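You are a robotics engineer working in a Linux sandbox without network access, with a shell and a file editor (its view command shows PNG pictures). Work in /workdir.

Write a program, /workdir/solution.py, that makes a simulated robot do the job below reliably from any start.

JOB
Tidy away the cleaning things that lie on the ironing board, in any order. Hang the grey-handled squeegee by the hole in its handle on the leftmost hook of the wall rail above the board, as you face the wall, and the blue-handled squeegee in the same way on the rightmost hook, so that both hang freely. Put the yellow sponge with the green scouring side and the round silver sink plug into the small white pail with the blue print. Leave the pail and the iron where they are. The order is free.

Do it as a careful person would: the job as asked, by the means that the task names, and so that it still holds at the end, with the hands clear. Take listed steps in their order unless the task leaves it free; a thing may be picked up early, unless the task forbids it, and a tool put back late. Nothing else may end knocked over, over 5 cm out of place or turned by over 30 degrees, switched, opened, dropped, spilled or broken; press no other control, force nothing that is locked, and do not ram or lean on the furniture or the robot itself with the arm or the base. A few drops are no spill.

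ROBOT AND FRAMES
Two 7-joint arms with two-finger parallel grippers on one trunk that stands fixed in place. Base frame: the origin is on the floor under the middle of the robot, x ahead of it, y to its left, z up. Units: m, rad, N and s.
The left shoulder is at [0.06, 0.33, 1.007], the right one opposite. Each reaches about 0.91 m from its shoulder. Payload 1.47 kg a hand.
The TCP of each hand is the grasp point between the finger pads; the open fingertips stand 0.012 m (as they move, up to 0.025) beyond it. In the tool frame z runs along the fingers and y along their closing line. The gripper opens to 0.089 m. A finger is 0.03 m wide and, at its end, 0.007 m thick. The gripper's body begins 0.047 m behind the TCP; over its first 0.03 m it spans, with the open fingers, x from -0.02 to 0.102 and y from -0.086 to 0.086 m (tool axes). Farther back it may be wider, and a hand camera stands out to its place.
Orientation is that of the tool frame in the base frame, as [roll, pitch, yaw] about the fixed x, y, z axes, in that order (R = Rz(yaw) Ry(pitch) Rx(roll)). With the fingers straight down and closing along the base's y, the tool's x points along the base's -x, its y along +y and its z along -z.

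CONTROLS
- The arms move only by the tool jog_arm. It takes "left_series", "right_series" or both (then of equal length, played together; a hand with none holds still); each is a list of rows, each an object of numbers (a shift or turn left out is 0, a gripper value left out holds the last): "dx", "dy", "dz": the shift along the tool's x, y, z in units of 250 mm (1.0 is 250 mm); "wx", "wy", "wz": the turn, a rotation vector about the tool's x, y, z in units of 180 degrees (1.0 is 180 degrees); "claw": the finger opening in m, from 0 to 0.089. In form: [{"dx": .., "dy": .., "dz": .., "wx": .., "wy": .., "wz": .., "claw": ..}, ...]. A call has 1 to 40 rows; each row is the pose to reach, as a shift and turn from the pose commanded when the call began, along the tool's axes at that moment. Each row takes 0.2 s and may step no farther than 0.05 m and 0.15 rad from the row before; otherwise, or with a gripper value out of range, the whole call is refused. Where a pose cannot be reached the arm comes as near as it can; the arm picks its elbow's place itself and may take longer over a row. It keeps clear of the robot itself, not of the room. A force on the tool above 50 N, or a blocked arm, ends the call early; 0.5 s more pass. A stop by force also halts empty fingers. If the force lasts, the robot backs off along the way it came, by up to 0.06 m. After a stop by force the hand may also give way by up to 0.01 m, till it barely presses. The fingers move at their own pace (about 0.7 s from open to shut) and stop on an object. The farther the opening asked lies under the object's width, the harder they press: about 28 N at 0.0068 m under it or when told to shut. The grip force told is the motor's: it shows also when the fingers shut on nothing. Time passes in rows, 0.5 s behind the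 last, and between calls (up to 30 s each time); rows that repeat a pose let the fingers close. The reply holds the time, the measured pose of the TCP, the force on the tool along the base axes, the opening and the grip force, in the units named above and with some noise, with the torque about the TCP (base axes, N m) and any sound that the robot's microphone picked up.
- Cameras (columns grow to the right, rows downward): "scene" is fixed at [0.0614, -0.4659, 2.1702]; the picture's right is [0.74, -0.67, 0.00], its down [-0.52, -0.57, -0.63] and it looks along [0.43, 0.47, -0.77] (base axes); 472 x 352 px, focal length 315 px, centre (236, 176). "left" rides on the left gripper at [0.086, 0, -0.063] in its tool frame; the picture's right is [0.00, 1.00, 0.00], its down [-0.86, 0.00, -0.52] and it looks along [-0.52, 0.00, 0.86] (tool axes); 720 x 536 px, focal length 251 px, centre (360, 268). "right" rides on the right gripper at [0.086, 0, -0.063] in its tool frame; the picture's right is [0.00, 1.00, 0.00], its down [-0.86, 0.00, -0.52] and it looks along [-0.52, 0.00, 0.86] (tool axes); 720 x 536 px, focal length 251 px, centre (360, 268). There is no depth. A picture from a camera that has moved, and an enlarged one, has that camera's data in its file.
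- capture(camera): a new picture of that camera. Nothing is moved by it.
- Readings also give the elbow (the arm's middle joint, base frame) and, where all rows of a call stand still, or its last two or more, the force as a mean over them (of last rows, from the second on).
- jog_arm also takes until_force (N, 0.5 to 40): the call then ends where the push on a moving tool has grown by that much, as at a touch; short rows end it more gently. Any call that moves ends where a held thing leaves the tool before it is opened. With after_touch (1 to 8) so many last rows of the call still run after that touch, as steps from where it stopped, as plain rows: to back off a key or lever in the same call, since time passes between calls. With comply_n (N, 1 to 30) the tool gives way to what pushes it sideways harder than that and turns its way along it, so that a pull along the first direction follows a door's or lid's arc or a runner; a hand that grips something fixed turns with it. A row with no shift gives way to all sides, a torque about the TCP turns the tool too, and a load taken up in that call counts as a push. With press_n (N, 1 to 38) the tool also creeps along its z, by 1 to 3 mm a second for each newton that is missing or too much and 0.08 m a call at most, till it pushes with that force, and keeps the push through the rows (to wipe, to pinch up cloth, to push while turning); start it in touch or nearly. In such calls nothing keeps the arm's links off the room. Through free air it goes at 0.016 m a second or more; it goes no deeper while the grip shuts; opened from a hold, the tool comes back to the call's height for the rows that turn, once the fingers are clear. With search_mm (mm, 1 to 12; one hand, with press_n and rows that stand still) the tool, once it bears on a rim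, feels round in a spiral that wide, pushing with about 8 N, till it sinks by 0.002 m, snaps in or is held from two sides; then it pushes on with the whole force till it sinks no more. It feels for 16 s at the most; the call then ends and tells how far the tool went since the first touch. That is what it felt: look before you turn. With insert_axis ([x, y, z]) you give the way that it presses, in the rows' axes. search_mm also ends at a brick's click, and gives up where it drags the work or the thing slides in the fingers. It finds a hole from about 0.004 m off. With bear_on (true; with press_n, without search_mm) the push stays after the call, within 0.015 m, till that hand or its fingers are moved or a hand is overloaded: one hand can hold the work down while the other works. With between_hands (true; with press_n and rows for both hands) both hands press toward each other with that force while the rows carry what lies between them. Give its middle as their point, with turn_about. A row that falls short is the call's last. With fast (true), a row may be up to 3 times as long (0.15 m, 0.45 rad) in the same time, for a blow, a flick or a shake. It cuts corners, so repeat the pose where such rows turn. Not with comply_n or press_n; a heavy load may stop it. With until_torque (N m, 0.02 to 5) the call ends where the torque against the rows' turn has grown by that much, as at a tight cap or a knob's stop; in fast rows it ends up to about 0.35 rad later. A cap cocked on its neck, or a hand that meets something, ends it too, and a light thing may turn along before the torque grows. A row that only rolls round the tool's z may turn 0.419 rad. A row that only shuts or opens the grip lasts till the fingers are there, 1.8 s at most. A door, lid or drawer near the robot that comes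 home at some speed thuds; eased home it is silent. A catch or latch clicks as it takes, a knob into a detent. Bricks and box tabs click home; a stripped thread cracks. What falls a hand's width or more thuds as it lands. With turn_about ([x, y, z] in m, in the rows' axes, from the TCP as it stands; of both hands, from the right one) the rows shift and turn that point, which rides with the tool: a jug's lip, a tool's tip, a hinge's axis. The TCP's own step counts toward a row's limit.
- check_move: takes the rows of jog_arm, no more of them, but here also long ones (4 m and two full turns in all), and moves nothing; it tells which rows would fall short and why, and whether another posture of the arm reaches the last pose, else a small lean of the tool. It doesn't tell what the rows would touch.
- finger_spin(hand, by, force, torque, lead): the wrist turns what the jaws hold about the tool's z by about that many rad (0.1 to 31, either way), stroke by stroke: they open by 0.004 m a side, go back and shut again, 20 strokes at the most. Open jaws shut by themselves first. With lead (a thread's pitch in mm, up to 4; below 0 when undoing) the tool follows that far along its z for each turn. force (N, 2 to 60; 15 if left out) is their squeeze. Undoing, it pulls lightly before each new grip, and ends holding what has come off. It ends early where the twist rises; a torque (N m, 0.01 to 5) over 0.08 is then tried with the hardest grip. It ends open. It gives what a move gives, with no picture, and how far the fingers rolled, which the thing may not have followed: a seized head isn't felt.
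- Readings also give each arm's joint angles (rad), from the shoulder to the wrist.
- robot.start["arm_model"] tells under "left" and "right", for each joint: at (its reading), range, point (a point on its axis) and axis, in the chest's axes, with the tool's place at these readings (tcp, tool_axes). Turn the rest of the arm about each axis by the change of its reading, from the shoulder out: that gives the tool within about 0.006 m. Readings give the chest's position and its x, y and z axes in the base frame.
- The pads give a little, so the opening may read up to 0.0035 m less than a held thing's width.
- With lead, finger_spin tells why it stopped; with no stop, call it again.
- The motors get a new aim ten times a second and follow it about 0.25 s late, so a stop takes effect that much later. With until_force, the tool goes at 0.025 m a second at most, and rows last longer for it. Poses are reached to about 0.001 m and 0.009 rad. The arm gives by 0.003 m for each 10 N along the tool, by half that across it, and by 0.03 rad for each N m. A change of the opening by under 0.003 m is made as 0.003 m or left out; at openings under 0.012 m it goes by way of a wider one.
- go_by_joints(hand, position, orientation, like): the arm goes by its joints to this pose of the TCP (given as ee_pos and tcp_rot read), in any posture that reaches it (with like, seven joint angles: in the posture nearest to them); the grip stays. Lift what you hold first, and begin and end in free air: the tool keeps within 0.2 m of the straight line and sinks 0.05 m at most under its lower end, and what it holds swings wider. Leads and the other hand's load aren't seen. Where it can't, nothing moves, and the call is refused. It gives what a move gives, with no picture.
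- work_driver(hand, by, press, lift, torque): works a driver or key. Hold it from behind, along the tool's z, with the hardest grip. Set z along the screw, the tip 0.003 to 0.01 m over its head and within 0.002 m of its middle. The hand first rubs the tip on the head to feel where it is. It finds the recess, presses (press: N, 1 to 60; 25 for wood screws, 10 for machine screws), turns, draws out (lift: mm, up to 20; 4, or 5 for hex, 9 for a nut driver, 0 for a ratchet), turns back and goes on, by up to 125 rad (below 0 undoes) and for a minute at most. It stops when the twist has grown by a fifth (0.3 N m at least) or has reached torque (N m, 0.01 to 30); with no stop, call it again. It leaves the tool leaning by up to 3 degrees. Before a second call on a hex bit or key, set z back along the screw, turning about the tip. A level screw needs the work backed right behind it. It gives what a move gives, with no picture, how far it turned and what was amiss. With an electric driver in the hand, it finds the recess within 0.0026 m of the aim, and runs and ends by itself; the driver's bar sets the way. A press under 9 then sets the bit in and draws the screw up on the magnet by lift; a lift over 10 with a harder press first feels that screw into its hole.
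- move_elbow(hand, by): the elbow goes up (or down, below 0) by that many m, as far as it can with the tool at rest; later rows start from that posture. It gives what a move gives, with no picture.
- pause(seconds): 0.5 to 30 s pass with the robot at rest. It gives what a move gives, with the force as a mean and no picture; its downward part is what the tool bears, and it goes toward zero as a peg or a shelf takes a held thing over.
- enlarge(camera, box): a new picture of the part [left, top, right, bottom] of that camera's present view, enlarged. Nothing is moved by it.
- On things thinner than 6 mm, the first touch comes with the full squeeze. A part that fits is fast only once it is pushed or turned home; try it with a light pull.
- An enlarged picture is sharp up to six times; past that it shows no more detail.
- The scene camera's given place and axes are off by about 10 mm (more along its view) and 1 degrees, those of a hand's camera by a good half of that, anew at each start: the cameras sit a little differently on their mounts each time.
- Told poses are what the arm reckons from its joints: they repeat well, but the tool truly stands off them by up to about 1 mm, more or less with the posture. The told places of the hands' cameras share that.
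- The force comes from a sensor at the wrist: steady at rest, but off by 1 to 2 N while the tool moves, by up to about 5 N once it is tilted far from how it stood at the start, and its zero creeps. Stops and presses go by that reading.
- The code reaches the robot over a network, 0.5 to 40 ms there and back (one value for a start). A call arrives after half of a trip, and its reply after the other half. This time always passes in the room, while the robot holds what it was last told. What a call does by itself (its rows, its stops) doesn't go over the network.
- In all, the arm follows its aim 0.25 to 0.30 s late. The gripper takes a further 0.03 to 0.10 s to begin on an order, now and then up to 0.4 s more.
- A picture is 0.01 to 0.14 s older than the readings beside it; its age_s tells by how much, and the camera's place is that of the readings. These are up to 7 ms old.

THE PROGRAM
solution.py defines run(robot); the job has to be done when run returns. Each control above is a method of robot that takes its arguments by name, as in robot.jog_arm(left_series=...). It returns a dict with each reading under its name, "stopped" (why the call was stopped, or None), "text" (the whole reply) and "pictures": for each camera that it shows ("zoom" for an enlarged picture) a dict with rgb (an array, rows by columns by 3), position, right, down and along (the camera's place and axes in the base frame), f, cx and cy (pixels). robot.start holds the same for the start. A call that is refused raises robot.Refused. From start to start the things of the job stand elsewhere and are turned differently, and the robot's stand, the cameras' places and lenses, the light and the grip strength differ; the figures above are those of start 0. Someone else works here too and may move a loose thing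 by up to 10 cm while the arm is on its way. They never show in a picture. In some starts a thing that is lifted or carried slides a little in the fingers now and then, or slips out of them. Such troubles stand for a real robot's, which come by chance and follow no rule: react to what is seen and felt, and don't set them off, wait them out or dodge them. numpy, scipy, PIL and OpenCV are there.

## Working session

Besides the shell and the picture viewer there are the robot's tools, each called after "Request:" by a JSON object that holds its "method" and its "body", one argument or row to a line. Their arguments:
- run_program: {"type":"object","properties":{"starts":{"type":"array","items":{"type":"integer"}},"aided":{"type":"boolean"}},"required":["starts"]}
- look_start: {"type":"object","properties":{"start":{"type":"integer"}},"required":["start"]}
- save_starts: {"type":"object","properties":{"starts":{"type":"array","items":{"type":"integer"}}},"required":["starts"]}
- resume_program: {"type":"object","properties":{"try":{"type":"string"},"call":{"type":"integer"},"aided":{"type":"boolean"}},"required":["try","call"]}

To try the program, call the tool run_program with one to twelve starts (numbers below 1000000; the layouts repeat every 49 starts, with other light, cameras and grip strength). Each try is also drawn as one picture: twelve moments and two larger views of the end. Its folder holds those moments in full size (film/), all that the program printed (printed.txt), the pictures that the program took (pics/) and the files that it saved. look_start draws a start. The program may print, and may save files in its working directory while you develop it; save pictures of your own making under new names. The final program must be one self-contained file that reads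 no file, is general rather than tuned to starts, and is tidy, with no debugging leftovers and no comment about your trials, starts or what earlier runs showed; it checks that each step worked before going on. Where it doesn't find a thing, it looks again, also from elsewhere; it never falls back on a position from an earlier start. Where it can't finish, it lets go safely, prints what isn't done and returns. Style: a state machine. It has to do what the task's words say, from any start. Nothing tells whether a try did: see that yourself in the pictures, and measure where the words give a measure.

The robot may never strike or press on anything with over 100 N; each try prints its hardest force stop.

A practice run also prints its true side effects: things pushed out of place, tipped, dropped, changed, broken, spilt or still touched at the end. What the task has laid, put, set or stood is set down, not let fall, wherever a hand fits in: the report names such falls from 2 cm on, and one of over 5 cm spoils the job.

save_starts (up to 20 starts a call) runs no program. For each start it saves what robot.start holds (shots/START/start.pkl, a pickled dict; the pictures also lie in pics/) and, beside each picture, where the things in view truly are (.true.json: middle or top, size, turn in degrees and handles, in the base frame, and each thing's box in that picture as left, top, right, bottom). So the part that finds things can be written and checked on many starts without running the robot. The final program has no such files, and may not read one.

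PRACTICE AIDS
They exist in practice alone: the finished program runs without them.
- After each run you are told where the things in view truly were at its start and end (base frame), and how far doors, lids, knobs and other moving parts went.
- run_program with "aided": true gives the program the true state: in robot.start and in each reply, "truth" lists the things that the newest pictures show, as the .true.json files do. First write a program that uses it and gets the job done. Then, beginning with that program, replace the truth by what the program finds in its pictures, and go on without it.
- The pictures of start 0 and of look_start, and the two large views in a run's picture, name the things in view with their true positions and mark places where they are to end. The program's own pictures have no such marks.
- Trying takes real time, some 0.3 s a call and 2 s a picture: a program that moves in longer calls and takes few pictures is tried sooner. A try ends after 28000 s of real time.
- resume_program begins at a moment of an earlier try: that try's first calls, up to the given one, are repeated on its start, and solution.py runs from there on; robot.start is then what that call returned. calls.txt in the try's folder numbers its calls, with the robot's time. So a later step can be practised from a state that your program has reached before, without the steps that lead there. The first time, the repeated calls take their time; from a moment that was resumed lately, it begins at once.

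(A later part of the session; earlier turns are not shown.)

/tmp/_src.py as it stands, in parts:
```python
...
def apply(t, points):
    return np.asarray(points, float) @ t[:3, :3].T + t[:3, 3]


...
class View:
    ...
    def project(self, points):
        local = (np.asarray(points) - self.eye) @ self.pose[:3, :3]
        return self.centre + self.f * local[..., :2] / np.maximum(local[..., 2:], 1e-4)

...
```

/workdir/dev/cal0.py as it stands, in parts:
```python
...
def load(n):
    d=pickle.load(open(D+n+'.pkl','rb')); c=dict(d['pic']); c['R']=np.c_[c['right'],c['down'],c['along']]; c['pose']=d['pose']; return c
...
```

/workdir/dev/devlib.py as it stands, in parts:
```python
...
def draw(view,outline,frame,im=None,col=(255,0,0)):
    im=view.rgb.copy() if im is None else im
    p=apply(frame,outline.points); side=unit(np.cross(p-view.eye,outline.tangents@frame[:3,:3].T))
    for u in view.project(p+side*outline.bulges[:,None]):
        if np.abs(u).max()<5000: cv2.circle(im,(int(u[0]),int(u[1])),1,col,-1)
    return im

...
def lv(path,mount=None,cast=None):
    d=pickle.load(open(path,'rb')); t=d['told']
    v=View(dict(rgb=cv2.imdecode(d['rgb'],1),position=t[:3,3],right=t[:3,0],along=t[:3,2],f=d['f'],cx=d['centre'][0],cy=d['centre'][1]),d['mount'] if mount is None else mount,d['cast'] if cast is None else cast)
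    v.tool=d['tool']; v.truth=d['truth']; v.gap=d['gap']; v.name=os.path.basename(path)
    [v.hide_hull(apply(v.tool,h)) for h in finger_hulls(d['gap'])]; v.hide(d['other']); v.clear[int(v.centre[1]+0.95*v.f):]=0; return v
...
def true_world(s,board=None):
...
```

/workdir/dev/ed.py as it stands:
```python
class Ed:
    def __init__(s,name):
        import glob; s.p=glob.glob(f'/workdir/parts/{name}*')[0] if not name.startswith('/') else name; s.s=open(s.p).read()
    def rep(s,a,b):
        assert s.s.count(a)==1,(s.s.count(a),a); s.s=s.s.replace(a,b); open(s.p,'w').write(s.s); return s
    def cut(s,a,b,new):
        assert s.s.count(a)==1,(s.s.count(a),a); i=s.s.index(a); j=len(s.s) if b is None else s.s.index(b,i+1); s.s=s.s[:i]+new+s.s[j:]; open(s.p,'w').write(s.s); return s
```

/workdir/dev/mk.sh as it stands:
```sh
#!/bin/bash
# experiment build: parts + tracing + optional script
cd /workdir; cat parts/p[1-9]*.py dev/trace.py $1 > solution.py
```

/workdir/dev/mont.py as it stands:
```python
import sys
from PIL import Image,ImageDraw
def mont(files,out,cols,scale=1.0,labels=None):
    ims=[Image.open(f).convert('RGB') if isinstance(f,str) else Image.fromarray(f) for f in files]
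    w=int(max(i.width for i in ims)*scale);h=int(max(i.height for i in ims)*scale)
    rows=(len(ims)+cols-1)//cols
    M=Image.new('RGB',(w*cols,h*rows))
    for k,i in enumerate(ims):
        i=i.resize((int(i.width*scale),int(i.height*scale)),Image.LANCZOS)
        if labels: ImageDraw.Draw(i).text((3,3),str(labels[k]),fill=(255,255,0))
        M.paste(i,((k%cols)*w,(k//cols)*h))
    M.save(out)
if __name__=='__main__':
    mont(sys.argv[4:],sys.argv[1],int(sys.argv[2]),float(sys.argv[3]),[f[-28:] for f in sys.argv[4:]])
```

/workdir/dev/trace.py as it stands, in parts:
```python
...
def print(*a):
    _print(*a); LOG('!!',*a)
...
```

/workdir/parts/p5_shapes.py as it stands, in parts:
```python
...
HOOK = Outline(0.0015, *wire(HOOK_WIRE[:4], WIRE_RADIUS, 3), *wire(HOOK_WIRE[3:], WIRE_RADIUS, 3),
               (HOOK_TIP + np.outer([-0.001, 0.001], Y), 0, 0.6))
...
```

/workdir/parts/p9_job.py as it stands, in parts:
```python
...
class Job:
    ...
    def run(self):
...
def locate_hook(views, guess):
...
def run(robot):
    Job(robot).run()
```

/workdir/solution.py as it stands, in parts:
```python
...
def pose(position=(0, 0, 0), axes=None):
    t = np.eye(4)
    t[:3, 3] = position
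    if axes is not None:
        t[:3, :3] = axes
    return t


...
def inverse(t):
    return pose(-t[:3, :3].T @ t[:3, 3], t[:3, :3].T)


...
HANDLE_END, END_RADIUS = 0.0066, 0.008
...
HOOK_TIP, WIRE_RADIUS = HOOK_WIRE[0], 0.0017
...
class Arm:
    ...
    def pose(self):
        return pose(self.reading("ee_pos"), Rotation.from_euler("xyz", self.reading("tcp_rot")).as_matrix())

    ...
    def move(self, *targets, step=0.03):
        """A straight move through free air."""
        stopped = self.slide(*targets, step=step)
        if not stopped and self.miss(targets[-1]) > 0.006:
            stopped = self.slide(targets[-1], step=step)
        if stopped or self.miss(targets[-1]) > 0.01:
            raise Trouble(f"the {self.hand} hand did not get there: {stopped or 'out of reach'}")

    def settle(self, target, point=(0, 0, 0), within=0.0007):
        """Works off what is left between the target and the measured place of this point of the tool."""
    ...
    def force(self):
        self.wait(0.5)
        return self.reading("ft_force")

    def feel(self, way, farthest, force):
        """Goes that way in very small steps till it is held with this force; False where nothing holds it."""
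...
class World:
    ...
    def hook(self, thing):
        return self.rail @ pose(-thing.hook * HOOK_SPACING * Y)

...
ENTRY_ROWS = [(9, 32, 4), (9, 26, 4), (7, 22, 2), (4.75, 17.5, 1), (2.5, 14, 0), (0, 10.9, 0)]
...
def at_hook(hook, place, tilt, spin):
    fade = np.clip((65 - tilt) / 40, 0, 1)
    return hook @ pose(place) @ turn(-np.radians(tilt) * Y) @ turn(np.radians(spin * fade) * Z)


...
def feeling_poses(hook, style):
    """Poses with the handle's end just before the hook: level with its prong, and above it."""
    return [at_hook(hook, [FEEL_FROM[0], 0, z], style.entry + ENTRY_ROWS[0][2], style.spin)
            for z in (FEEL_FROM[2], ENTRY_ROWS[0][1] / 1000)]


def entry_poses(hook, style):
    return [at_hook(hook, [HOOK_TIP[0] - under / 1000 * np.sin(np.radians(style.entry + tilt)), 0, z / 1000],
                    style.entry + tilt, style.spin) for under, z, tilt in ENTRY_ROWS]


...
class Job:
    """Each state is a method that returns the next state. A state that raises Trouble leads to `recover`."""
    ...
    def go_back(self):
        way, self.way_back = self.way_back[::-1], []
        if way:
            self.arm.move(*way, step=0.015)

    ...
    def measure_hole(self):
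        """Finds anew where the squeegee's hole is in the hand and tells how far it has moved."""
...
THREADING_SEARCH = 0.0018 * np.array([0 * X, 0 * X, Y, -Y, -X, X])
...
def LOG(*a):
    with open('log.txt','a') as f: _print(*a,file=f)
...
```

```bash
cd /workdir; for r in 028_start6 028_start18; do echo == $r; grep -E "# (touch|PROBE|handle|guide|hook|feel)|!!|stopped|^> (thread|feel_hook|swing|approach)" runs/$r/log.txt | sed -E 's/ +/ /g' | cut -c1-120 | awk '/# feel/{printf "%s ", $3; next} /# guide/{printf "g%s;", substr($0,9); next}{print}' | head -60; done
```

```text
== 028_start6
> approach t=136 call 91 grey squeegee left lean 48 cost 2.6 
 # handle [ -0.5 -1.4 1.7 1.7 -29.5 -7.5] 0.37
 # hook [0.5907 0.2008 1.5552] [-0.2 -1. 0.8] 0.32
> feel_hook t=196 call 123
 # handle [ 0.1 0.2 0.4 3.8 19.2 -0.1] 0.41
 # handle [ -0.3 0.2 0.7 0.6 -11.5 -3.4] 0.4
-0.3 -0.1 0.3 -0.4 -0.1 -0.1 0.0 0.0 3.7  # touch -1.1 Style(entry=20, spin=0, last=82, cost=0.48)
> thread t=220 call 149
g [-1.3 -0.8 0.2] [0. 0. 0.];g [-2.3 0.6 0.7] [0. 0. 0.]; # handle [ 0.7 0.2 3.6 0.2 -58.6 5.2] 0.39
!! thread: the hole has missed the hook
 # handle [-0.4 -0.3 -0.1 2.8 2.1 3. ] 0.41
 # hook [0.5906 0.2008 1.5551] [-0.3 -0.9 0.7] 0.24
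> feel_hook t=242 call 172
 # handle [ 0.2 0.2 0.1 0.3 -2.5 -0.9] 0.41
 # handle [-0.2 0.2 0.3 0.3 -8.1 -0.2] 0.41
-0.3 -0.4 -0.3 -0.5 -0.5 -0.4 -0.6 0.2 0.1 3.1  # touch -0.5 Style(entry=20, spin=0, last=82, cost=0.48)
> thread t=269 call 200
g [ 0. -0.4 0.3] [0. 0. 0.];g [-0.1 -0.1 0.3] [0. 0. 0.]; # handle [ 0.2 -0.1 10.4 2.8 -184.5 -1.1] 0.37
!! thread: the hole has missed the hook
 # handle [ -0.5 0. 0.8 3.9 -17.7 4.2] 0.38
!! sight_hook: the left arm finds no free way
 # handle [ 0.1 -0.1 -0.2 -4.8 -16.7 3.2] 0.38
!! sight_hook: the left arm finds no free way
> approach t=309 call 229 grey squeegee left lean 48 cost 1.9 
 # handle [ -0.8 -0.8 1.6 2.5 -32. 1.4] 0.36
 # hook [0.5904 0.2008 1.5551] [-0.5 -1. 0.8] 0.32
> feel_hook t=341 call 255
 # handle [ 0.4 -0.2 0.2 3.1 16.9 -6.8] 0.39
 # handle [ 0.2 0.2 0.8 3.5 -8.2 -0. ] 0.4
-0.1 -0.1 0.1 0.0 0.2 0.2 -0.1 0.1 0.0 1.2  # touch 0.1 Style(entry=20, spin=0, last=82, cost=0.48)
> thread t=368 call 283
g [-0.3 -0.2 -0.3] [0. 0. 0.];g [-1.2 -1. -0.1] [0. 0. 0.]; # handle [ -0.1 0.4 2.9 0.9 -46.9 4.8] 0.41
g [-3.1 -0.4 -0.1] [0. 0. 0.];g [-2.9 -0.3 -0.1] [-0.4 -0.1 -0.2];g [-0.3 -0.1 -0.4] [-0.8 -0.1 -0.3];0.1 2.9 -0.1 0.8 0.9 0.6 3.4 -0.1 1.5 1.2  # PROBE z17.5 ['centre -2.0 play 2.2', 'centre -0.4 play 0.4']
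 # handle [ -0.5 -0.1 5.6 0.9 -93.1 -2.1] 0.41
!! thread: the hole has missed the hook
 # handle [ 0.4 -0.2 -0.5 2.8 12.8 0.5] 0.4
!! sight_hook: the left arm finds no free way
 # handle [ 0. -0.1 0.2 1.4 3.7 2.1] 0.4
!! sight_hook: the left arm finds no free way
 # handle [-0.2 0. 0.2 1.2 0.4 1.6] 0.39
!! sight_hook: the left arm finds no free way
 stopped: stopped in row 30 (left hand): the force on the tool changed by as much as was asked; the commanded pose now l
> approach t=449 call 355 grey squeegee left lean 48 cost 2.0 
 # handle [ -1.4 -0.3 2.4 -0.3 -34.9 -3.9] 0.36
 # hook [0.5909 0.2007 1.5547] [-0.1 -1.1 0.3] 0.31
> feel_hook t=482 call 381
 # handle [ 0.5 -0.2 -0.2 5.2 24.9 -4.9] 0.41
 # handle [ 0. 0.3 0.2 2.6 -7.7 0.1] 0.39
0.2 -0.0 0.3 0.3 0.2 0.4 0.3 0.4 1.8  # touch -0.2 Style(entry=20, spin=0, last=82, cost=0.48)
> thread t=507 call 407
g [-0.3 0.2 0.3] [0. 0. 0.];g [-0.2 0.2 0.1] [0. 0. 0.]; # handle [ -0.1 0.3 8.2 2.6 -125.5 6.2] 0.4
!! thread: the hole has missed the hook
 # handle [-0.2 0.1 -0.1 3.6 1.3 2.5] 0.39
!! sight_hook: the left arm finds no free way
 # handle [-0. 0. 0.1 1.9 -0.2 0.8] 0.39
!! sight_hook: the left arm finds no free way
 # handle [ 0.1 0.1 -0.1 0.4 -7.6 -0.7] 0.4
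!! sight_hook: the left arm finds no free way
> approach t=551 call 439 grey squeegee left lean 48 cost 2.0 
 # handle [ -1.1 0. 2. 5.1 -31.6 1.3] 0.36
== 028_start18
> approach t=109 call 68 grey squeegee right lean 35 cost 7.5 shift
> approach t=189 call 106 grey squeegee right lean 60 cost 3.1 
 # handle [ -3. -3.7 3.5 3.7 14. -49.9] 0.4
 # hook [ 0.6998 -0.2765 1.5567] [ 3.1 -1.3 1.5] 0.35
> feel_hook t=243 call 143
 # handle [ 0.7 -0.3 -0.8 -1.6 10.1 -5.4] 0.43
 # handle [-0. 0.5 -0.1 -0.2 3.6 3.5] 0.41
-0.1 -0.1 0.0 0.0 0.1 -0.1 -0.1 0.1 0.0 1.6  # touch -0.7 Style(entry=20, spin=36, last=82, cost=0.9942857142857142)
> thread t=270 call 171
g [-0.4 -0.6 1.1] [0. 0. 0.];g [-1.3 -0.8 1.4] [0. 0. 0.]; # handle [ -0.5 2.2 8.9 2.5 -131.9 31.8] 0.43
!! thread: the hole has missed the hook
 # handle [ -0.9 -0.1 0.8 0.5 -12.1 0.3] 0.43
!! sight_hook: the right arm finds no free way
 # handle [ 0.6 -0.1 -0.7 1.2 5.3 -0.6] 0.43
 # hook [ 0.6995 -0.2766 1.5571] [ 3. -1.6 1.8] 0.32
> feel_hook t=294 call 194
 # handle [-0.6 0.2 1.3 0.4 -9.8 0.6] 0.43
 # handle [ 0.8 0. -1. 1.8 13.7 3.7] 0.41
0.0 -0.1 -0.1 -0.1 0.0 0.0 0.0 0.1 -0.1 0.6 2.5  # touch -0.4 Style(entry=20, spin=36, last=82, cost=0.9942857142857142)
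> thread t=323 call 224
g [-0.1 -0.2 -0. ] [0. 0. 0.];g [-2.2 0.6 0.5] [0. 0. 0.]; # handle [ -0.7 0.4 2.3 1.5 -33.3 4.8] 0.42
g [-0.2 0. -0.2] [0. 0. 0.];0.1 0.1 0.7 0.6 2.3 1.2 1.1 0.2 0.5 0.4 0.2 1.9  # PROBE z17.5 ['centre -1.2 play 1.7', 'centre -1.9 play 2.8']
 # handle [ 0.7 1.5 4.8 2.7 -75.6 21.4] 0.41
!! thread: the hole has missed the hook
 # handle [ -0.7 0. 1.1 -1.4 -16.6 -3.5] 0.43
!! sight_hook: the right arm finds no free way
 stopped: stopped in row 31 (right hand): the force on the tool changed by as much as was asked; the commanded pose now 
> approach t=399 call 287 grey squeegee right lean 18 cost 5.0 shift
> approach t=447 call 309 grey squeegee right lean 60 cost 1.4 
 # handle [ -1.9 -2.4 2.2 7.2 -2.5 -33. ] 0.37
 # hook [ 0.7 -0.2769 1.5569] [ 3.5 -1.4 1.6] 0.34
> feel_hook t=477 call 331
 # handle [-0.3 0. 0.8 1.1 22.5 1.1] 0.43
 # handle [-0.5 0.2 0.5 -0.4 5.8 2.5] 0.42
-0.1 0.0 -0.1 -0.1 0.0 0.0 0.0 0.1 2.3  # touch -1.1 Style(entry=20, spin=36, last=82, cost=0.9942857142857142)
> thread t=504 call 357
g [-1. -1. 1.6] [0. 0. 0.];g [-2. -2. 1.7] [0. 0. 0.];g [-1. -2.3 1.1] [-0.2 -0.4 0.2];g [-1.1 -2.3 1.1] [-0.2 -0.8 0.4];g [-0.5 -1. 0.5] [-0.2 -1.2 0.6]; # handle [ -1.6 1. 8.5 0.6 -120.7 11.8] 0.42
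!! thread: the hole has missed the hook
 # handle [ 0. -0.5 -0.2 -2.8 -1.1 -1. ] 0.44
 # hook [ 0.7003 -0.2772 1.5565] [ 3.9 -1.4 1.3] 0.33
> feel_hook t=531 call 384
 # handle [-0.3 0.2 0.1 0.9 1.1 -0.1] 0.43
 # handle [ 1.8 0.4 -1.6 1. 18.9 4.8] 0.42
-0.0 -0.1 -0.1 -0.0 0.0 0.1 -0.1 0.0 0.0 -0.1 2.3  # touch -0.1 Style(entry=20, spin=36, last=82, cost=0.9942857142857142)
> thread t=560 call 414
g [-2.5 1.3 -0.1] [0. 0. 0.];g [-0.8 1.4 -0. ] [-0.4 -0.1 -0.2];g [-2.3 1.5 0.8] [-0.4 -0.1 -0.2];g [-2.3 1.5 0.8] [-0.8 -0.1 -0.2];g [-0.1 -0. -0.6] [-1.2 -0.1 -0.3]; # handle [ -1.5 0.5 7. 1.9 -102.1 9.7] 0.44
!! thread: the hole has missed the hook
 # handle [-0.5 0.3 0.3 1.1 -8.9 2.8] 0.44
!! sight_hook: the right arm finds no free way
 # handle [ 0.1 -0. -0.2 0.9 2.3 -1.4] 0.44
!! sight_hook: the right arm finds no free way
 stopped: stopped in row 30 (right hand): the force on the tool changed by as much as was asked; the commanded pose now 
> approach t=608 call 448 grey squeegee right lean 60 cost 1.2 
 # handle [ -1.7 -2.1 2.4 3. -5.4 -19.2] 0.37
 # hook [ 0.6996 -0.2766 1.5566] [ 3. -1.5 1.4] 0.36
> feel_hook t=636 call 469
 # handle [-1.5 0. 1.3 0.1 17.7 0.4] 0.42
 # handle [ 0.8 0.2 -0.5 -1.6 18.2 7.1] 0.41
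-0.1 -0.1 -0.1 -0.1 0.1 0.0 0.1 0.0 0.0 1.6  # touch -0.5 Style(entry=20, spin=36, last=82, cost=0.9942857142857142)
> thread t=664 call 497
```

```bash
cd /workdir && for r in 028_start6 028_start18; do echo == $r; grep -E "# (touch|PROBE|handle|guide|feel|hangs)|!!|stopped|^> (thread|swing|approach|test_hook|let_go)" runs/$r/log.txt | sed -E 's/ +/ /g' | cut -c1-120 | grep -v "no free way" | awk '/> thread/{on=1} /missed|> approach/{on=0; print} on&&/# feel/{printf "%s ", $3; next} on&&/# guide/{printf "g%s;", substr($0,9); next} on&&/handle/{printf " H(%s %s %s)\n",$4,$5,$6; next} on||/touch/{print}' | awk -v n=$([ $r = 028_start6 ] && echo 5 || echo 5) '/# touch/{c++} c>=n' | head -50; done; grep -h "    jog" runs/028*/log.txt | awk '{n++; if($4>0.2)b++; if($4>0.1)c++} END{print n,b,c}'; grep -c go_by_joints runs/028*/calls.txt
```

```text
== 028_start6
 # touch -0.3 Style(entry=20, spin=0, last=82, cost=0.48)
> thread t=612 call 495
g [-0.1 -0.3 -0.3] [0. 0. 0.];g [-0.2 -0.2 -0.5] [0. 0. 0.]; H(-0.2 1.3 2.1)
g [-0.3 -0.1 0.1] [0. 0. 0.];-0.1 0.2 0.4 3.1 0.1 0.2 2.9 0.3 0.5 0.4 0.7 1.2 -0.2 -0.0 0.0 0.3 2.1  # PROBE z17.5 ['centre 0.3 play 2.1', 'centre 0.1 play 3.8']
 H(0. 0.1 0.9)
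g [-0.1 -0.1 -0.4] [0. 0. 0.];g [-0.2 -0.1 0.1] [0. 0. 0.]; H(-0. -0. 0.3)
> swing t=665 call 555
g [-0.2 -0.1 -0.1] [0. 0. 0.];g [-0.2 -0.1 -0.3] [0. 0. 0.]; H(0.2 0.1 1.2)
g [-0.4 -0.2 0.1] [0. 0. 0.];g [ 0.4 -0.1 0.2] [0. 0. 0.];g [-0.9 0.3 0.2] [0. 0. 0.]; H(-0.3 0.2 1.1)
g [-1.3 0.3 0.4] [0. 0. 0.];g [-0.7 0.3 0.7] [0. 0. 0.];g [-0.8 0.1 0.9] [0. 0. 0.]; H(-0.1 0.3 0.7)
> test_hook t=688 call 577
0.2 0.2 0.1 0.4 0.6 0.6 2.9 > let_go t=702 call 592
 # hangs [ 0.6 0.1 0.4 -10.8 17.4 0.9] 0.23
> approach t=707 call 596 blue squeegee right lean 54 cost 1.1 
 # touch 1.1 Style(entry=8, spin=0, last=82, cost=0.0)
> thread t=796 call 664
g [0.3 0.1 0.3] [0. 0. 0.];g [0.3 0. 0.1] [0. 0. 0.]; H(-1.4 1.3 11.2)
!! thread: the hole has missed the hook
 # touch -0.1 Style(entry=20, spin=0, last=82, cost=0.48)
> thread t=843 call 711
g [ 0.3 0.2 -0.5] [0. 0. 0.];g [-0.7 0.3 0.2] [0. 0. 0.]; H(-0.5 -0. 6.)
!! thread: the hole has missed the hook
 # touch -0.9 Style(entry=20, spin=0, last=82, cost=0.48)
> thread t=887 call 757
g [-0.3 -0.7 0.5] [0. 0. 0.];g [-0.5 0.1 0.3] [0. 0. 0.]; H(-0. -0. 2.1)
g [-1.8 -0.8 0.9] [0. 0. 0.];1.3 1.6 0.0 0.3 1.6 1.3  # PROBE z17.5 ['centre -0.8 play -0.0', 'centre -0.3 play 0.1']
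 H(-0.2 -0.6 1.5)
g [-1.1 -1.8 0.2] [0. 0. 0.];g [-1.1 -0.6 -0.4] [0. 0. 0.]; H(0.1 0.2 1.1)
> swing t=923 call 797
g [-0.5 -0.6 -0.3] [0. 0. 0.];g [ 1.7 -1.1 10.8] [0. 0. 0.];g [ 2.4 -1.2 15.9] [-0.6 -0.2 1.5];g [ 1.9 -1.5 13.8] [-1.6 -0.4 3.7];g [-0.9 -1. 11.4] [-2.5 -0.6 5.6];!! swing: the hole binds on the hook
> let_go t=936 call 809
 # hangs [ -0.1 -1.1 2.2 168.1 89.9 8.3] 0.08
 stopped: stopped in row 7 (right hand): the force on the tool passed its limit at 61 N (the readings are from after the
!! check_hook: the right hand did not get there: stopped in row 7 (right hand): the force on the tool passed its limit a
!! choose: not seen or out of reach: sink plug, sponge, blue squeegee
!! choose: not seen or out of reach: sink plug, sponge, blue squeegee
!! choose: not seen or out of reach: sink plug, sponge, blue squeegee
!! not done: sink plug, sponge, blue squeegee
== 028_start18
 # touch -0.5 Style(entry=20, spin=36, last=82, cost=0.9942857142857142)
> thread t=664 call 497
g [-0.1 -0. 0. ] [0. 0. 0.];g [-0. 0.1 0. ] [0. 0. 0.]; H(-1.2 -0.1 2.)
g [-2.5 0.6 0.7] [0. 0. 0.];g [-2.3 0.6 0.6] [-0.4 -0.1 -0. ];0.0 0.0 1.9 0.1 0.4 0.4 2.9 0.6 0.6 2.8 -0.0 -0.3 0.1 -0.1 -0.1 0.1 0.1 2.4  # PROBE z17.5 ['centre -1.3 play 1.1', 'centre -1.7 play 4.5']
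 H(1.1 -0.2 -1.5)
g [ 1.2 -1.1 -0.4] [-0.4 -0.1 -0. ];g [ 1. -0.8 -0.3] [-0.4 -0.1 -0. ]; H(-0.4 0.6 0.8)
> swing t=725 call 563
g [ 0.2 0. -0.1] [-0.4 -0.1 -0. ];g [ 0.1 -0.1 -0.2] [-0.4 -0.1 -0. ]; H(-0.4 -0.5 1.2)
g [-3.3 -0.6 0.2] [-0.4 -0.1 -0. ];g [-4.3 -0.5 0.8] [-0.7 -0.4 -0.3];g [-0. -0.2 -0. ] [-1.2 -0.7 -0.5];g [-1.8 -0.1 -0.9] [-1.2 -0.7 -0.5];g [-2.6 -0.4 0. ] [-1.2 -0.7 -0.5];g [-2.3 -0.5 -0.1] [-1.4 -0.8 -0.9]; H(-0.1 -0.3 0.1)
g [-4.8 0. -1.3] [-1.4 -0.8 -0.9];g [-3.4 0.1 -0.3] [-1.5 -0.8 -1.6];g [-0.5 -0.6 -0.4] [-1.7 -0.8 -2.1];g [-0.5 -0.7 -0.4] [-1.7 -0.8 -2.1];g [-0.5 -0.5 -0.4] [-1.7 -0.8 -2.1]; H(1. 0.1 -0.9)
> test_hook t=759 call 595
0.1 0.0 -0.1 0.0 -0.1 1.5 3.2 > let_go t=774 call 610
 # hangs [-2.2 0.4 0.3 17.5 -3.1 -0.5] 0.25
> approach t=779 call 614 blue squeegee right lean 0 cost 2.3 shift
> approach t=834 call 641 blue squeegee right lean 54 cost 0.5 
 # touch 1.7 Style(entry=8, spin=0, last=82, cost=0.0)
> thread t=914 call 711
g [-2.8 -0.2 1.5] [0. 0. 0.];g [-2.5 -0.2 1. ] [-0.5 -0. 0.1];g [-0.6 0.1 0. ] [-0.8 -0.1 0.2];g [-1.6 0.5 0.2] [-0.8 -0.1 0.2]; H(-0.2 0.4 2.)
g [-1.1 0.3 -0. ] [-0.8 -0.1 0.2];1.6 -0.1 0.4 0.5 0.6 0.6 0.6 0.6 0.5 2.8 -0.1 0.2 0.2 0.4 0.4 0.7 1.1 0.0 -0.1 -0.3 -0.1 0.3 1.1  # PROBE z17.5 ['centre -3.5 play 4.4', 'centre 0.3 play 2.0']
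 H(-0.2 0.7 3.)
g [-3. 0.1 0.7] [-0.8 -0.1 0.2];g [-2. 0.7 0.1] [-1.3 -0. 0.3];g [-1.7 -0.6 0.3] [-1.3 -0. 0.3]; H(-0.1 0.2 0.6)
> swing t=987 call 792
g [-5.3 -0.5 1.6] [-1.3 -0. 0.3];g [-2.7 0. 0.8] [-2.1 -0.1 0.1];g [-2.8 0. 0.9] [-2.6 -0.1 0.1];g [-1.7 0.1 -0.5] [-3. -0.1 0. ];g [-3.6 -0.2 0.8] [-3. -0.1 0. ];g [-1.9 -0.3 -0.6] [-3.5 -0.2 -0.1]; H(0.2 0.3 -0.1)
g [-1.5 -0.7 1.5] [-3.5 -0.2 -0.1];g [-1.8 0.3 0.3] [-3.5 -0.2 -0.1];g [-3. 0.4 1. ] [-3.5 -0.2 -0.1];g [-3. 0.4 1. ] [-3.9 -0.1 -0.5];g [-1. -0.5 1.1] [-4.2 -0.1 -0.8]; H(-0.5 -1.2 -6.)
g [-3.1 0.3 -0.9] [-4.2 -0.1 -0.8];g [ 0. -0.1 -0.3] [-4.3 -0. -1.2];g [ 0.2 -0. -0.2] [-4.3 -0. -1.2];g [-0. -0.2 -0.5] [-4.3 -0. -1.2]; H(0.3 0.1 0.5)
> test_hook t=1024 call 828
-0.0 0.2 -0.0 0.2 0.2 0.8 4.1 > let_go t=1038 call 843
 # hangs [ -1.1 -0. 1.1 28.3 38.5 -19.1] 0.27
!! not done: sink plug, sponge
205 1 2
runs/028_start18/calls.txt:58
runs/028_start6/calls.txt:82
```

```bash
cd /workdir && python - <<'E'
import sys; sys.path.insert(0,'dev')
from ed import Ed
e=Ed('p9')
e.cut("        return self.feel_hook\n","            self.way_back.append(arm.aim)\n            self.guide",'''        return self.thread

    def thread(self):
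        """Brings the hole down over the hook's tip. A handle that comes down on the tip instead turns in the fingers."""
        arm, thing = self.arm, self.plan.thing
        self.hook = self.hook @ pose(THREADING_SEARCH[thing.threadings % len(THREADING_SEARCH)])
        thing.threadings += 1
        before, above, *inward = entry_poses(self.hook, self.style)
        self.way_back = []
        for squeegee in (before, above):
            self.measure_hole()
            self.way_back.append(arm.aim)
            arm.move(squeegee @ inverse(self.held), step=0.012)
        arm.settle(arm.aim, self.held[:3, 3])
        self.unloaded, self.aside = arm.force(), np.zeros(3)
        for k, squeegee in enumerate(inward):
''')
e=Ed('p8')
e.cut("def feeling_poses","def swing_poses",'''def entry_poses(hook, style):
    rows = [(HOOK_TIP[0] + HOLE_AHEAD - under / 1000 * np.sin(np.radians(style.entry + tilt)), z / 1000, style.entry + tilt)
            for under, z, tilt in ENTRY_ROWS]
    return [at_hook(hook, [x, 0, z], tilt, style.spin) for x, z, tilt in [(-0.045, *rows[0][1:])] + rows]


''')
e.rep("FEEL_FROM = np.array([-0.0365, 0, 0.009])\n","HOLE_AHEAD = -0.002\n")
e.rep("feeling_poses(hook, style) + entry_poses(hook, style)[::2] + swing","entry_poses(hook, style) + swing")
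e.rep("sighting, feeling, threading","sighting, threading")
e.rep("ENTRY_ROWS = [(9, 32, 4),","ENTRY_ROWS = [(9, 36, 4),")
Ed('p5').rep("HANDLE_END, END_RADIUS = 0.0066, 0.008\n","")
E
cat > dev/e7.py <<'E'

# experiment: squeegees only, probing the hole's play on the wire
def _where(job,label,f=None):
    arm=job.arm; moved=job.measure_hole(); p=inverse(job.hook)@arm.pose@job.held
    tilt=np.degrees(np.arctan2(-p[0,2],p[2,2]))
    LOG('  # AT',label,'%.2f %.2f %.2f tilt %.1f'%(*(p[:3,3]*1e3),tilt),'moved %.1f'%(moved*1e3),((arm.force()-job.unloaded)@(arm.pose@job.held)[:3,:3]).round(1))
def thread(self):
    arm=self.arm; before,above,*inward=entry_poses(self.hook,self.style)
    for sq in(before,above): self.measure_hole(); arm.move(sq@inverse(self.held),step=0.012)
    arm.settle(arm.aim,self.held[:3,3],0.0004); self.unloaded,self.aside=arm.force(),np.zeros(3); _where(self,'above')
    th=np.radians(self.style.entry+2)
    def at(z,x=None): return at_hook(self.hook,[(-17-(z-8.3)/2*np.tan(th) if x is None else x)/1e3,0,z/1e3],np.degrees(th),self.style.spin)
    def goto(sq): arm.move(sq@inverse(self.held),step=0.003); arm.settle(arm.aim,self.held[:3,3],0.0004)
    goto(at(33,-17-9*np.tan(th))); _where(self,'z33')
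    for z in(22,18,25,27.5,30):
        goto(at(z)); _where(self,'z%g'%z)
        for name,axis,s in(('+x',0,1),('-x',0,-1))+((('+y',1,1),('-y',1,-1)) if z==22 else ()):
            ok=arm.feel(s*at(z)[:3,axis] if self.style.spin==0 else s*self.hook[:3,axis],0.0055,1.2); _where(self,'z%g %s %s'%(z,name,ok)); goto(at(z))
    goto(at(36,-17-9*np.tan(th)))
    self.way_back=[before@inverse(self.held)]; self.go_back()
    return _thread(self)
_thread=Job.thread; Job.thread=thread
_guide=Job.guide
def _guided(self,sq):
    _guide(self,sq); LOG('  # err',((inverse(self.hook)@self.arm.pose@self.held)[:3,3]*1e3).round(1),((inverse(self.hook)@sq)[:3,3]*1e3).round(1))
Job.guide=_guided
_choose=Job.choose
def choose(self):
    self.world.plug.tries=self.world.sponge.tries=99
    if sum(t.threadings for t in self.world.things)>=3: return self.report
    return _choose(self)
Job.choose=choose
E
bash dev/mk.sh dev/e7.py; python -c "import ast;ast.parse(open('solution.py').read())"
```

```text
(no output)
```

Request:
{"method": "run_program", "body": {
  "starts": [6],
  "aided": true
}}

```text
start 6: the program ran to its end; ended at 1479 s after 1400 calls; force stops 0; side effects: none; picture: runs/029_start6/film.png
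truly, at the start (base frame, m): plug middle [0.24, 0.034, 0.893], turned -90.0 degrees; yogurt pail middle [0.442, 0.163, 0.937], turned 6.0 degrees; squeegee middle [0.351, 0.415, 0.892], turned 179.0 degrees; left laundry hook rail hook top [0.59, 0.2, 1.555], turned -90.0 degrees; squeegee middle [0.348, -0.128, 0.892], turned 174.0 degrees; right laundry hook rail hook top [0.59, -0.3, 1.555], turned -90.0 degrees; sponge middle [0.22, 0.148, 0.895], turned 35.0 degrees; pail handle middle [0.447, 0.116, 0.949], turned to -0.0 degrees (shut 0.0, open 200.0); wool wash bottle middle [0.406, 0.657, 1.465], turned -117.0 degrees; wool wash bottle middle [0.502, 0.656, 1.465], turned -98.0 degrees; iron heat dial middle [0.375, 0.643, 0.939], turned to 0.0 degrees (shut 0.0, open 270.0)
truly, at the end (base frame, m): plug middle [0.24, 0.034, 0.893], turned -90.0 degrees; yogurt pail middle [0.442, 0.163, 0.937], turned 6.0 degrees; squeegee middle [0.585, 0.2, 1.472], turned 89.0 degrees; left laundry hook rail hook top [0.59, 0.2, 1.555], turned -90.0 degrees; squeegee middle [0.585, -0.3, 1.472], turned 90.0 degrees; right laundry hook rail hook top [0.59, -0.3, 1.555], turned -90.0 degrees; sponge middle [0.22, 0.148, 0.895], turned 35.0 degrees; wool wash bottle middle [0.406, 0.657, 1.465], turned -117.0 degrees; cedar balls box middle [0.397, 0.768, 1.43], turned -93.0 degrees; wool wash bottle middle [0.502, 0.656, 1.465], turned -98.0 degrees; cedar balls box middle [0.477, 0.769, 1.43], turned -89.0 degrees; iron middle [0.36, 0.643, 0.936], turned 0.0 degrees
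truly, parts that move: pail handle turns from 0 (shut) to 200 (open) degrees: -0 at the start, -0 to -0 on the way, -0 at the end; iron heat dial turns from 0 (shut) to 270 (open) degrees: 0 at the start, 0 to 0 on the way, 0 at the end
thread: the left hand did not get there: out of reach
sight_hook: the left arm finds no free way
sight_hook: the left arm finds no free way
sight_hook: the left arm finds no free way
sight_hook: the left arm finds no free way
sight_hook: the left arm finds no free way
sight_hook: the left arm finds no free way
sight_hook: the left arm finds no free way
sight_hook: the left arm finds no free way
sight_hook: the left arm finds no free way
sight_hook: the left arm finds no free way
sight_hook: the left arm finds no free way
thread: the left hand did not get there: out of reach
sight_hook: the left arm finds no free way
sight_hook: the left arm finds no free way
sight_hook: the left arm finds no free way
not done: sink plug, sponge
```

```bash
cd /workdir; grep -E "# (AT|Style|err|hook)|^!! thr|^> (approach|swing)" runs/029_start6/log.txt | sed -E 's/ +/ /g; s/^ # //' | cut -c1-100 | head -150
```

```text
> approach t=144 call 92 grey squeegee left lean 48 cost 2.3 
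Style(entry=20, spin=0, last=82, cost=0.48) [-0.269 -0.675 0.23 1.742 0.185 0.723 -0.016]
hook [0.5911 0.2005 1.5552] [ 1.9 -0.4 1.2] 0.31
AT above -21.31 0.40 36.39 tilt 24.7 moved 0.8 [ 0.2 -0.3 -0.2]
AT z33 -20.84 -0.29 32.00 tilt 20.9 moved 1.2 [ 0.1 0.2 -0. ]
AT z22 -20.57 -0.61 22.75 tilt 22.8 moved 0.4 [ 0.3 -0.3 -0.3]
AT z22 +x True -19.46 -0.25 24.36 tilt 23.1 moved 0.6 [-2.4 -1. 0.5]
AT z22 -x True -21.87 -1.22 21.62 tilt 22.8 moved 1.0 [ 1.2 -0.2 0. ]
AT z22 +y True -20.74 2.98 22.84 tilt 22.7 moved 1.2 [-0.3 -3.1 -0.2]
AT z22 -y True -20.78 -2.14 22.90 tilt 22.7 moved 1.1 [-2. 1.7 -0.1]
AT z18 -18.85 0.05 18.94 tilt 23.4 moved 1.0 [-2.1 -1. 0.7]
AT z18 +x True -19.45 0.31 20.44 tilt 24.6 moved 0.9 [-3.9 -0.6 0.7]
AT z18 -x True -20.25 -0.07 17.75 tilt 22.1 moved 0.5 [ 2.2 0.2 -0.7]
AT z25 -20.14 0.54 24.96 tilt 22.8 moved 0.5 [ 0.2 0. -0.5]
AT z25 +x True -18.49 0.27 25.20 tilt 22.7 moved 1.2 [-3.2 0.2 0.2]
AT z25 -x True -23.05 -0.10 24.86 tilt 22.7 moved 1.3 [ 3.4 -0.6 -0.7]
AT z27.5 -21.08 -0.47 27.52 tilt 22.7 moved 0.9 [-0. -0. 0.2]
AT z27.5 +x True -19.55 -0.59 30.16 tilt 23.5 moved 1.2 [-2.8 -0.5 0.8]
AT z27.5 -x False -26.57 0.80 28.43 tilt 26.0 moved 3.4 [ 0.1 -0.4 0. ]
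AT z30 -24.74 0.21 27.65 tilt 25.4 moved 0.5 [-0.1 0.3 -0.3]
AT z30 +x False -20.19 1.16 29.13 tilt 28.5 moved 1.5 [-0.3 -0.1 -0.2]
!! thread: the left hand did not get there: out of reach
> approach t=464 call 407 grey squeegee left lean 48 cost 2.1 
> approach t=512 call 440 grey squeegee left lean 48 cost 1.9 
> approach t=560 call 473 grey squeegee left lean 48 cost 1.9 
Style(entry=20, spin=0, last=82, cost=0.48) [-0.059 -0.651 0.134 1.738 -0.019 0.726 0.101]
hook [0.5916 0.2004 1.5551] [ 2.5 -0.6 1.1] 0.31
AT above -20.06 -0.13 35.95 tilt 23.3 moved 1.0 [-0.1 -0.1 0. ]
AT z33 -20.70 0.90 32.65 tilt 23.3 moved 1.2 [-0. 0. -0.3]
AT z22 -19.84 -1.17 22.49 tilt 21.8 moved 0.5 [-0.1 -0.2 0. ]
AT z22 +x True -19.79 -0.59 22.95 tilt 22.2 moved 1.0 [-2.5 0.4 0.4]
AT z22 -x True -23.17 -0.24 22.39 tilt 23.4 moved 1.8 [ 3.3 -0.4 -0.4]
AT z22 +y True -19.88 1.58 22.39 tilt 23.5 moved 1.1 [-3.2 -2.3 0.3]
AT z22 -y True -19.84 -1.65 23.11 tilt 23.7 moved 1.3 [-1. 2.6 0.4]
AT z18 -19.91 -0.60 20.01 tilt 23.4 moved 1.6 [ 0.1 -0.3 -0.3]
AT z18 +x True -19.93 -0.97 21.91 tilt 24.3 moved 1.4 [-1.3 0.8 0.4]
AT z18 -x True -24.56 0.76 23.79 tilt 29.8 moved 7.9 [ 1.7 0.4 -0.5]
!! thread: the left hand did not get there: out of reach
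> approach t=752 call 658 grey squeegee left lean 48 cost 1.8 
Style(entry=20, spin=0, last=82, cost=0.48) [-0.136 -0.672 0.175 1.78 0.035 0.667 0.093]
hook [0.5908 0.2006 1.5551] [ 1.6 -0.3 1.1] 0.3
AT above -20.24 -0.56 35.85 tilt 24.6 moved 0.3 [ 0. -0.1 0.1]
AT z33 -19.52 0.49 32.76 tilt 22.0 moved 0.8 [ 0.1 -0.1 -0.4]
AT z22 -20.74 -0.11 22.63 tilt 21.9 moved 1.0 [-0.1 -0.2 0. ]
AT z22 +x True -18.68 0.08 24.32 tilt 21.8 moved 0.3 [-2.4 0.3 0.6]
AT z22 -x True -21.97 0.37 21.49 tilt 22.6 moved 1.5 [ 2.9 -0.5 -0.5]
AT z22 +y True -19.39 2.21 21.93 tilt 22.3 moved 0.5 [-0.5 -1.5 -0.4]
AT z22 -y True -20.45 -2.74 22.54 tilt 22.9 moved 0.3 [0.1 1.3 0.3]
AT z18 -18.55 0.47 18.25 tilt 22.9 moved 0.7 [0. 0. 0.]
AT z18 +x True -18.09 0.49 18.31 tilt 22.9 moved 0.2 [-2.6 -0.1 0.9]
AT z18 -x True -19.68 -0.39 17.41 tilt 21.8 moved 0.6 [ 2.1 -0.7 -0.3]
AT z25 -21.26 -0.26 25.85 tilt 21.5 moved 0.6 [ 0.2 0.3 -0.4]
AT z25 +x True -19.08 0.09 26.60 tilt 21.8 moved 0.4 [-2.7 0.2 0.1]
AT z25 -x True -22.44 -0.94 23.94 tilt 22.2 moved 0.5 [ 2.8 -0.2 -0.8]
AT z27.5 -21.48 -0.13 27.20 tilt 22.5 moved 0.6 [ 0. -0.2 -0.2]
AT z27.5 +x True -19.09 0.11 29.03 tilt 22.3 moved 0.2 [-2.3 -0.3 0.1]
AT z27.5 -x True -23.69 0.53 26.85 tilt 23.0 moved 1.0 [ 2.9 0.2 -0.7]
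AT z30 -21.25 -0.37 29.54 tilt 22.0 moved 0.4 [ 0.1 0.1 -0.5]
AT z30 +x False -16.92 -0.13 33.38 tilt 23.2 moved 1.8 [-0.1 0.2 -0.4]
AT z30 -x False -27.30 0.16 28.74 tilt 23.8 moved 1.6 [-0.2 0.1 -0.5]
err [-20.5 -0.3 25.2] [-20.7 0. 26. ]
err [-19.8 -0.2 21.4] [-19.6 0. 22. ]
err [-18.1 -0.1 16.9] [-18.7 0. 17.5]
err [-17.2 -0.9 13.7] [-17.9 0. 14. ]
err [-15.9 -0.1 10. ] [-17. 0. 10.9]
> swing t=1068 call 996
err [-14.8 -0.7 9. ] [-14.6 0. 9.8]
err [-14.7 -0.7 7.1] [-13.8 0. 8.2]
err [-13.3 -0.4 4.9] [-12.9 0. 6.3]
err [-12. -0.1 2.6] [-11.8 0. 3.8]
err [-10.5 -0.5 0.9] [-10. 0. 2.]
err [-9.3 0.2 0.1] [-8.5 0. 1.2]
err [-6.8 -0.5 -1.4] [-6.5 0. 0.3]
err [-5.2 -0.3 -1.8] [-4.5 0. -0.5]
> approach t=1112 call 1039 blue squeegee right lean 54 cost 1.1 
Style(entry=14, spin=0, last=82, cost=0.24) [ 0.248 -0.695 0.063 1.897 -0.59 0.545 0.585]
hook [ 0.591 -0.3001 1.5546] [ 2.7 -1.1 0.7] 0.27
AT above -20.44 -0.09 36.34 tilt 18.1 moved 0.1 [-0. 0.1 -0.1]
AT z33 -19.32 0.27 32.83 tilt 16.3 moved 0.5 [ 0.1 0.1 -0.1]
AT z22 -19.57 -0.22 21.91 tilt 15.8 moved 0.5 [-0.2 -0. -0. ]
AT z22 +x True -18.47 0.00 23.13 tilt 16.1 moved 0.7 [-1.6 -0.1 0.6]
AT z22 -x True -22.41 0.60 21.95 tilt 16.3 moved 0.9 [2.9 0.5 0.4]
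AT z22 +y True -19.81 1.66 22.74 tilt 16.4 moved 0.4 [-1.2 -1.5 0.4]
AT z22 -y True -19.10 -2.02 22.92 tilt 16.0 moved 0.2 [-1.9 1.8 0. ]
AT z18 -18.24 0.32 17.96 tilt 15.9 moved 0.6 [-2.3 -0.6 -0.3]
AT z18 +x True -18.03 0.13 17.84 tilt 15.5 moved 0.2 [-4.5 -0.5 -1.1]
AT z18 -x True -20.66 -0.03 17.46 tilt 16.0 moved 0.5 [ 1.4 0. -0.2]
AT z25 -19.41 0.06 24.52 tilt 16.1 moved 0.5 [0. 0.3 0.1]
AT z25 +x True -18.83 0.02 25.31 tilt 16.2 moved 0.2 [-2.5 0.2 0.3]
AT z25 -x True -23.01 -0.44 23.48 tilt 16.5 moved 0.5 [3.1 0.2 0.1]
AT z27.5 -19.96 -0.01 28.10 tilt 16.0 moved 0.5 [0.2 0. 0. ]
AT z27.5 +x True -18.82 -0.44 28.08 tilt 15.5 moved 0.4 [-3.8 0.3 -0.4]
AT z27.5 -x True -23.64 -0.05 25.98 tilt 16.1 moved 0.3 [ 2.4 0.4 -0.6]
AT z30 -19.68 0.45 29.86 tilt 15.9 moved 0.4 [-0.1 0.6 0. ]
AT z30 +x True -19.08 0.09 31.95 tilt 16.5 moved 0.6 [-2.4 0.6 1. ]
AT z30 -x False -25.43 0.53 29.48 tilt 16.3 moved 0.5 [0.1 0.3 0.4]
err [-19.2 0.2 25.8] [-19.8 -0. 26. ]
err [-18.6 1. 21.3] [-18.9 -0. 22. ]
err [-17.8 1. 16.9] [-18.2 0. 17.5]
err [-17.4 0.7 13.2] [-17.6 -0. 14. ]
err [-16.6 0.3 10.2] [-17. 0. 10.9]
> swing t=1420 call 1350
err [-15.2 -0. 8.2] [-14.6 -0. 9.8]
err [-14.6 -0.3 6.1] [-13.8 0. 8.2]
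err [-14.2 -0.5 5. ] [-12.9 -0. 6.3]
err [-12.7 -0.5 2.3] [-11.8 -0. 3.8]
err [-10.7 -0.1 -0.1] [-10. -0. 2.]
err [-9.1 -0.1 -0.9] [-8.5 0. 1.2]
err [-7.6 -0.8 -2.2] [-6.5 0. 0.3]
err [-5.8 -0.6 -4.2] [-4.5 0. -0.5]
```

```bash
cd /workdir && awk '/> swing/{on=1} /> check_hook/{on=0} on||/hangs/' runs/029_start6/log.txt | grep -E "guide|feel|handle|hangs|^>" | sed -E 's/ +/ /g; s/^ # //' | awk '/^feel/{printf "%s ", $2; next}{print}' | cut -c1-90; ls runs/029_start6 | grep -E "swing|check_hook"; cat runs/029_start6/pics/*scene*.true.json 2>/dev/null | head -0; python - <<'E'
import json
for x in json.load(open('/workdir/shots/6/pics/000_scene.true.json'))['things']:
    if 'squeegee' in x['name'] or 'hook' in x['name']: print(x)
E
```

```text
> swing t=1068 call 996
guide [-2.2 -0.6 0.5] [0. 0. 0.]
guide [-4.6 -0. 1.6] [0. 0. 0.]
guide [-0.3 0.2 0.3] [-0.7 -0. -0.2]
handle [ 0.5 0.7 3.1 -1.3 -59.7 14.6] 0.39
guide [0.1 0.1 0.7] [-0.7 -0. -0.2]
guide [ 0.5 -0. 0.8] [-0.7 -0. -0.2]
guide [-0.2 0.1 0.5] [-0.7 -0. -0.2]
handle [ -0.7 0.1 2.7 1.1 -32.4 2.6] 0.36
guide [-0.2 -0. 0.6] [-0.7 -0. -0.2]
guide [0.1 0.1 0.5] [-0.7 -0. -0.2]
guide [ 0.1 -0. 0.7] [-0.7 -0. -0.2]
handle [ 0.4 0.4 0.4 7.8 -23.9 2.2] 0.3
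> test_hook t=1092 call 1020
-0.4 0.4 1.5 1.3 1.5 1.7 3.5 > let_go t=1106 call 1035
hangs [-0.5 -0.3 0.7 12.3 18.8 -8.8] 0.24
> swing t=1420 call 1350
guide [-3.8 -0.5 0.7] [0. 0. 0.]
guide [-3.8 -0.5 0.6] [-0.6 -0.1 -0.1]
guide [-1.7 0.2 -0.7] [-1.1 -0.2 -0.3]
guide [-3.8 -0.6 0.7] [-1.1 -0.2 -0.3]
guide [-0.1 -0.2 -0.1] [-1.7 -0.2 -0.5]
handle [ 0.5 0. 1.8 4.9 -36. 1.1] 0.38
guide [ 0.2 -0. 0.7] [-1.7 -0.2 -0.5]
guide [ 2.2 -0.8 0.2] [-1.7 -0.2 -0.5]
guide [-0.7 -1.2 -0. ] [-1.7 -0.2 -0.5]
handle [ -0.4 0.1 2.4 -1.8 -28.6 0.5] 0.36
guide [-1.1 -0.9 0. ] [-1.7 -0.2 -0.5]
guide [-2.6 -0.9 0.2] [-1.7 -0.2 -0.5]
guide [-2.6 -0.9 0.3] [-1.8 -0.4 -0.9]
guide [-2.7 -1.1 0.2] [-1.9 -0.5 -1.2]
guide [-2.3 -0.8 0.1] [-2.1 -0.7 -1.6]
guide [-2.8 -0.8 0.8] [-2.1 -0.7 -1.6]
guide [-2.8 -0.9 0.8] [-2.3 -0.8 -2. ]
guide [-2.8 -0.9 0.8] [-2.4 -0.9 -2.4]
guide [-2.7 -0.9 1. ] [-2.6 -1.1 -2.8]
handle [ -0.1 -0.1 1.9 5. -22.8 -4.3] 0.36
> test_hook t=1460 call 1390
3.6 > let_go t=1463 call 1393
hangs [ -0.3 0.5 -0.5 -15.2 18.7 3.6] 0.25
v119_swing_left.pkl
v120_swing_left.pkl
v121_swing_left.pkl
v122_check_hook_left.pkl
v155_swing_right.pkl
v156_swing_right.pkl
v157_swing_right.pkl
v158_check_hook_right.pkl
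{'name': 'squeegee', 'centre': [0.351, 0.415, 0.892], 'size': [0.25, 0.18, 0.025], 'yaw': 179.0, 'tilt': 0, 'foot_top_z': [0.879, 0.904], 'handles': [[0.352, 0.448, 0.891]], 'box': [147, 260, 199, 309]}
{'name': 'left laundry hook rail hook', 'top': [0.59, 0.2, 1.555], 'size': [0.008, 0.015], 'yaw': -90.0}
{'name': 'squeegee', 'centre': [0.348, -0.128, 0.892], 'size': [0.25, 0.18, 0.025], 'yaw': 174.0, 'tilt': 0, 'foot_top_z': [0.879, 0.904], 'handles': [[0.352, -0.095, 0.891]], 'box': [248, 204, 295, 241]}
{'name': 'right laundry hook rail hook', 'top': [0.59, -0.3, 1.555], 'size': [0.008, 0.015], 'yaw': -90.0}
```

```bash
cd /workdir && cat > dev/t_hook.py <<'E'
from devlib import *
def triples(run):
    fs=[f for f in sorted(glob.glob(f'runs/{run}/v*_sight_hook_*.pkl'))]
    V=[lv(f) for f in fs]; out=[]; tw=true_world(int(run.split('start')[1]))
    for k in range(len(V)-2):
        vs=V[k:k+3]; ns=[int(v.name[1:4]) for v in vs]
        for h in(tw.rail,tw.rail@pose(-0.5*Y)):
            e=[apply(inverse(h),v.eye) for v in vs]
            if ns[2]-ns[0]==2 and abs(e[0][1]-e[1][1]-0.07)<0.01 and abs(e[1][1]-e[2][1]-0.07)<0.01 and np.linalg.norm(e[1])<0.3: out.append((vs,h))
    return out
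if __name__=='__main__':
    ims=[];L=[]
    for run,k in(('029_start6',0),('028_start18',-1)):
        vs,h=triples(run)[k]; f=locate_hook(vs,h)
        for v in vs:
            im=v.rgb.copy(); draw(v,HOOK,f,im); u=v.project(apply(f,[-0.0184,0,0.0208])); cv2.circle(im,tuple(u.astype(int)),3,(0,255,0),-1)
            c=v.project(apply(f,[-0.005,0,0.012])).astype(int); im=cv2.copyMakeBorder(im,200,200,200,200,cv2.BORDER_CONSTANT)
            ims.append(cv2.resize(im[c[1]+200-130:c[1]+200+130,c[0]+200-130:c[0]+200+130],(460,460))); L.append(v.name[:4]+str((apply(inverse(f),v.eye)*1e3).round(0)))
    mont(ims,'view/a.png',3,1,L)
E
python dev/t_hook.py
```

```text
  # hook [0.591  0.2005 1.5552] [1.  0.5 0.2] 0.32
  # hook [ 0.3461 -0.6306  1.5566] [ 0.5 -1.   1.6] 0.35
```

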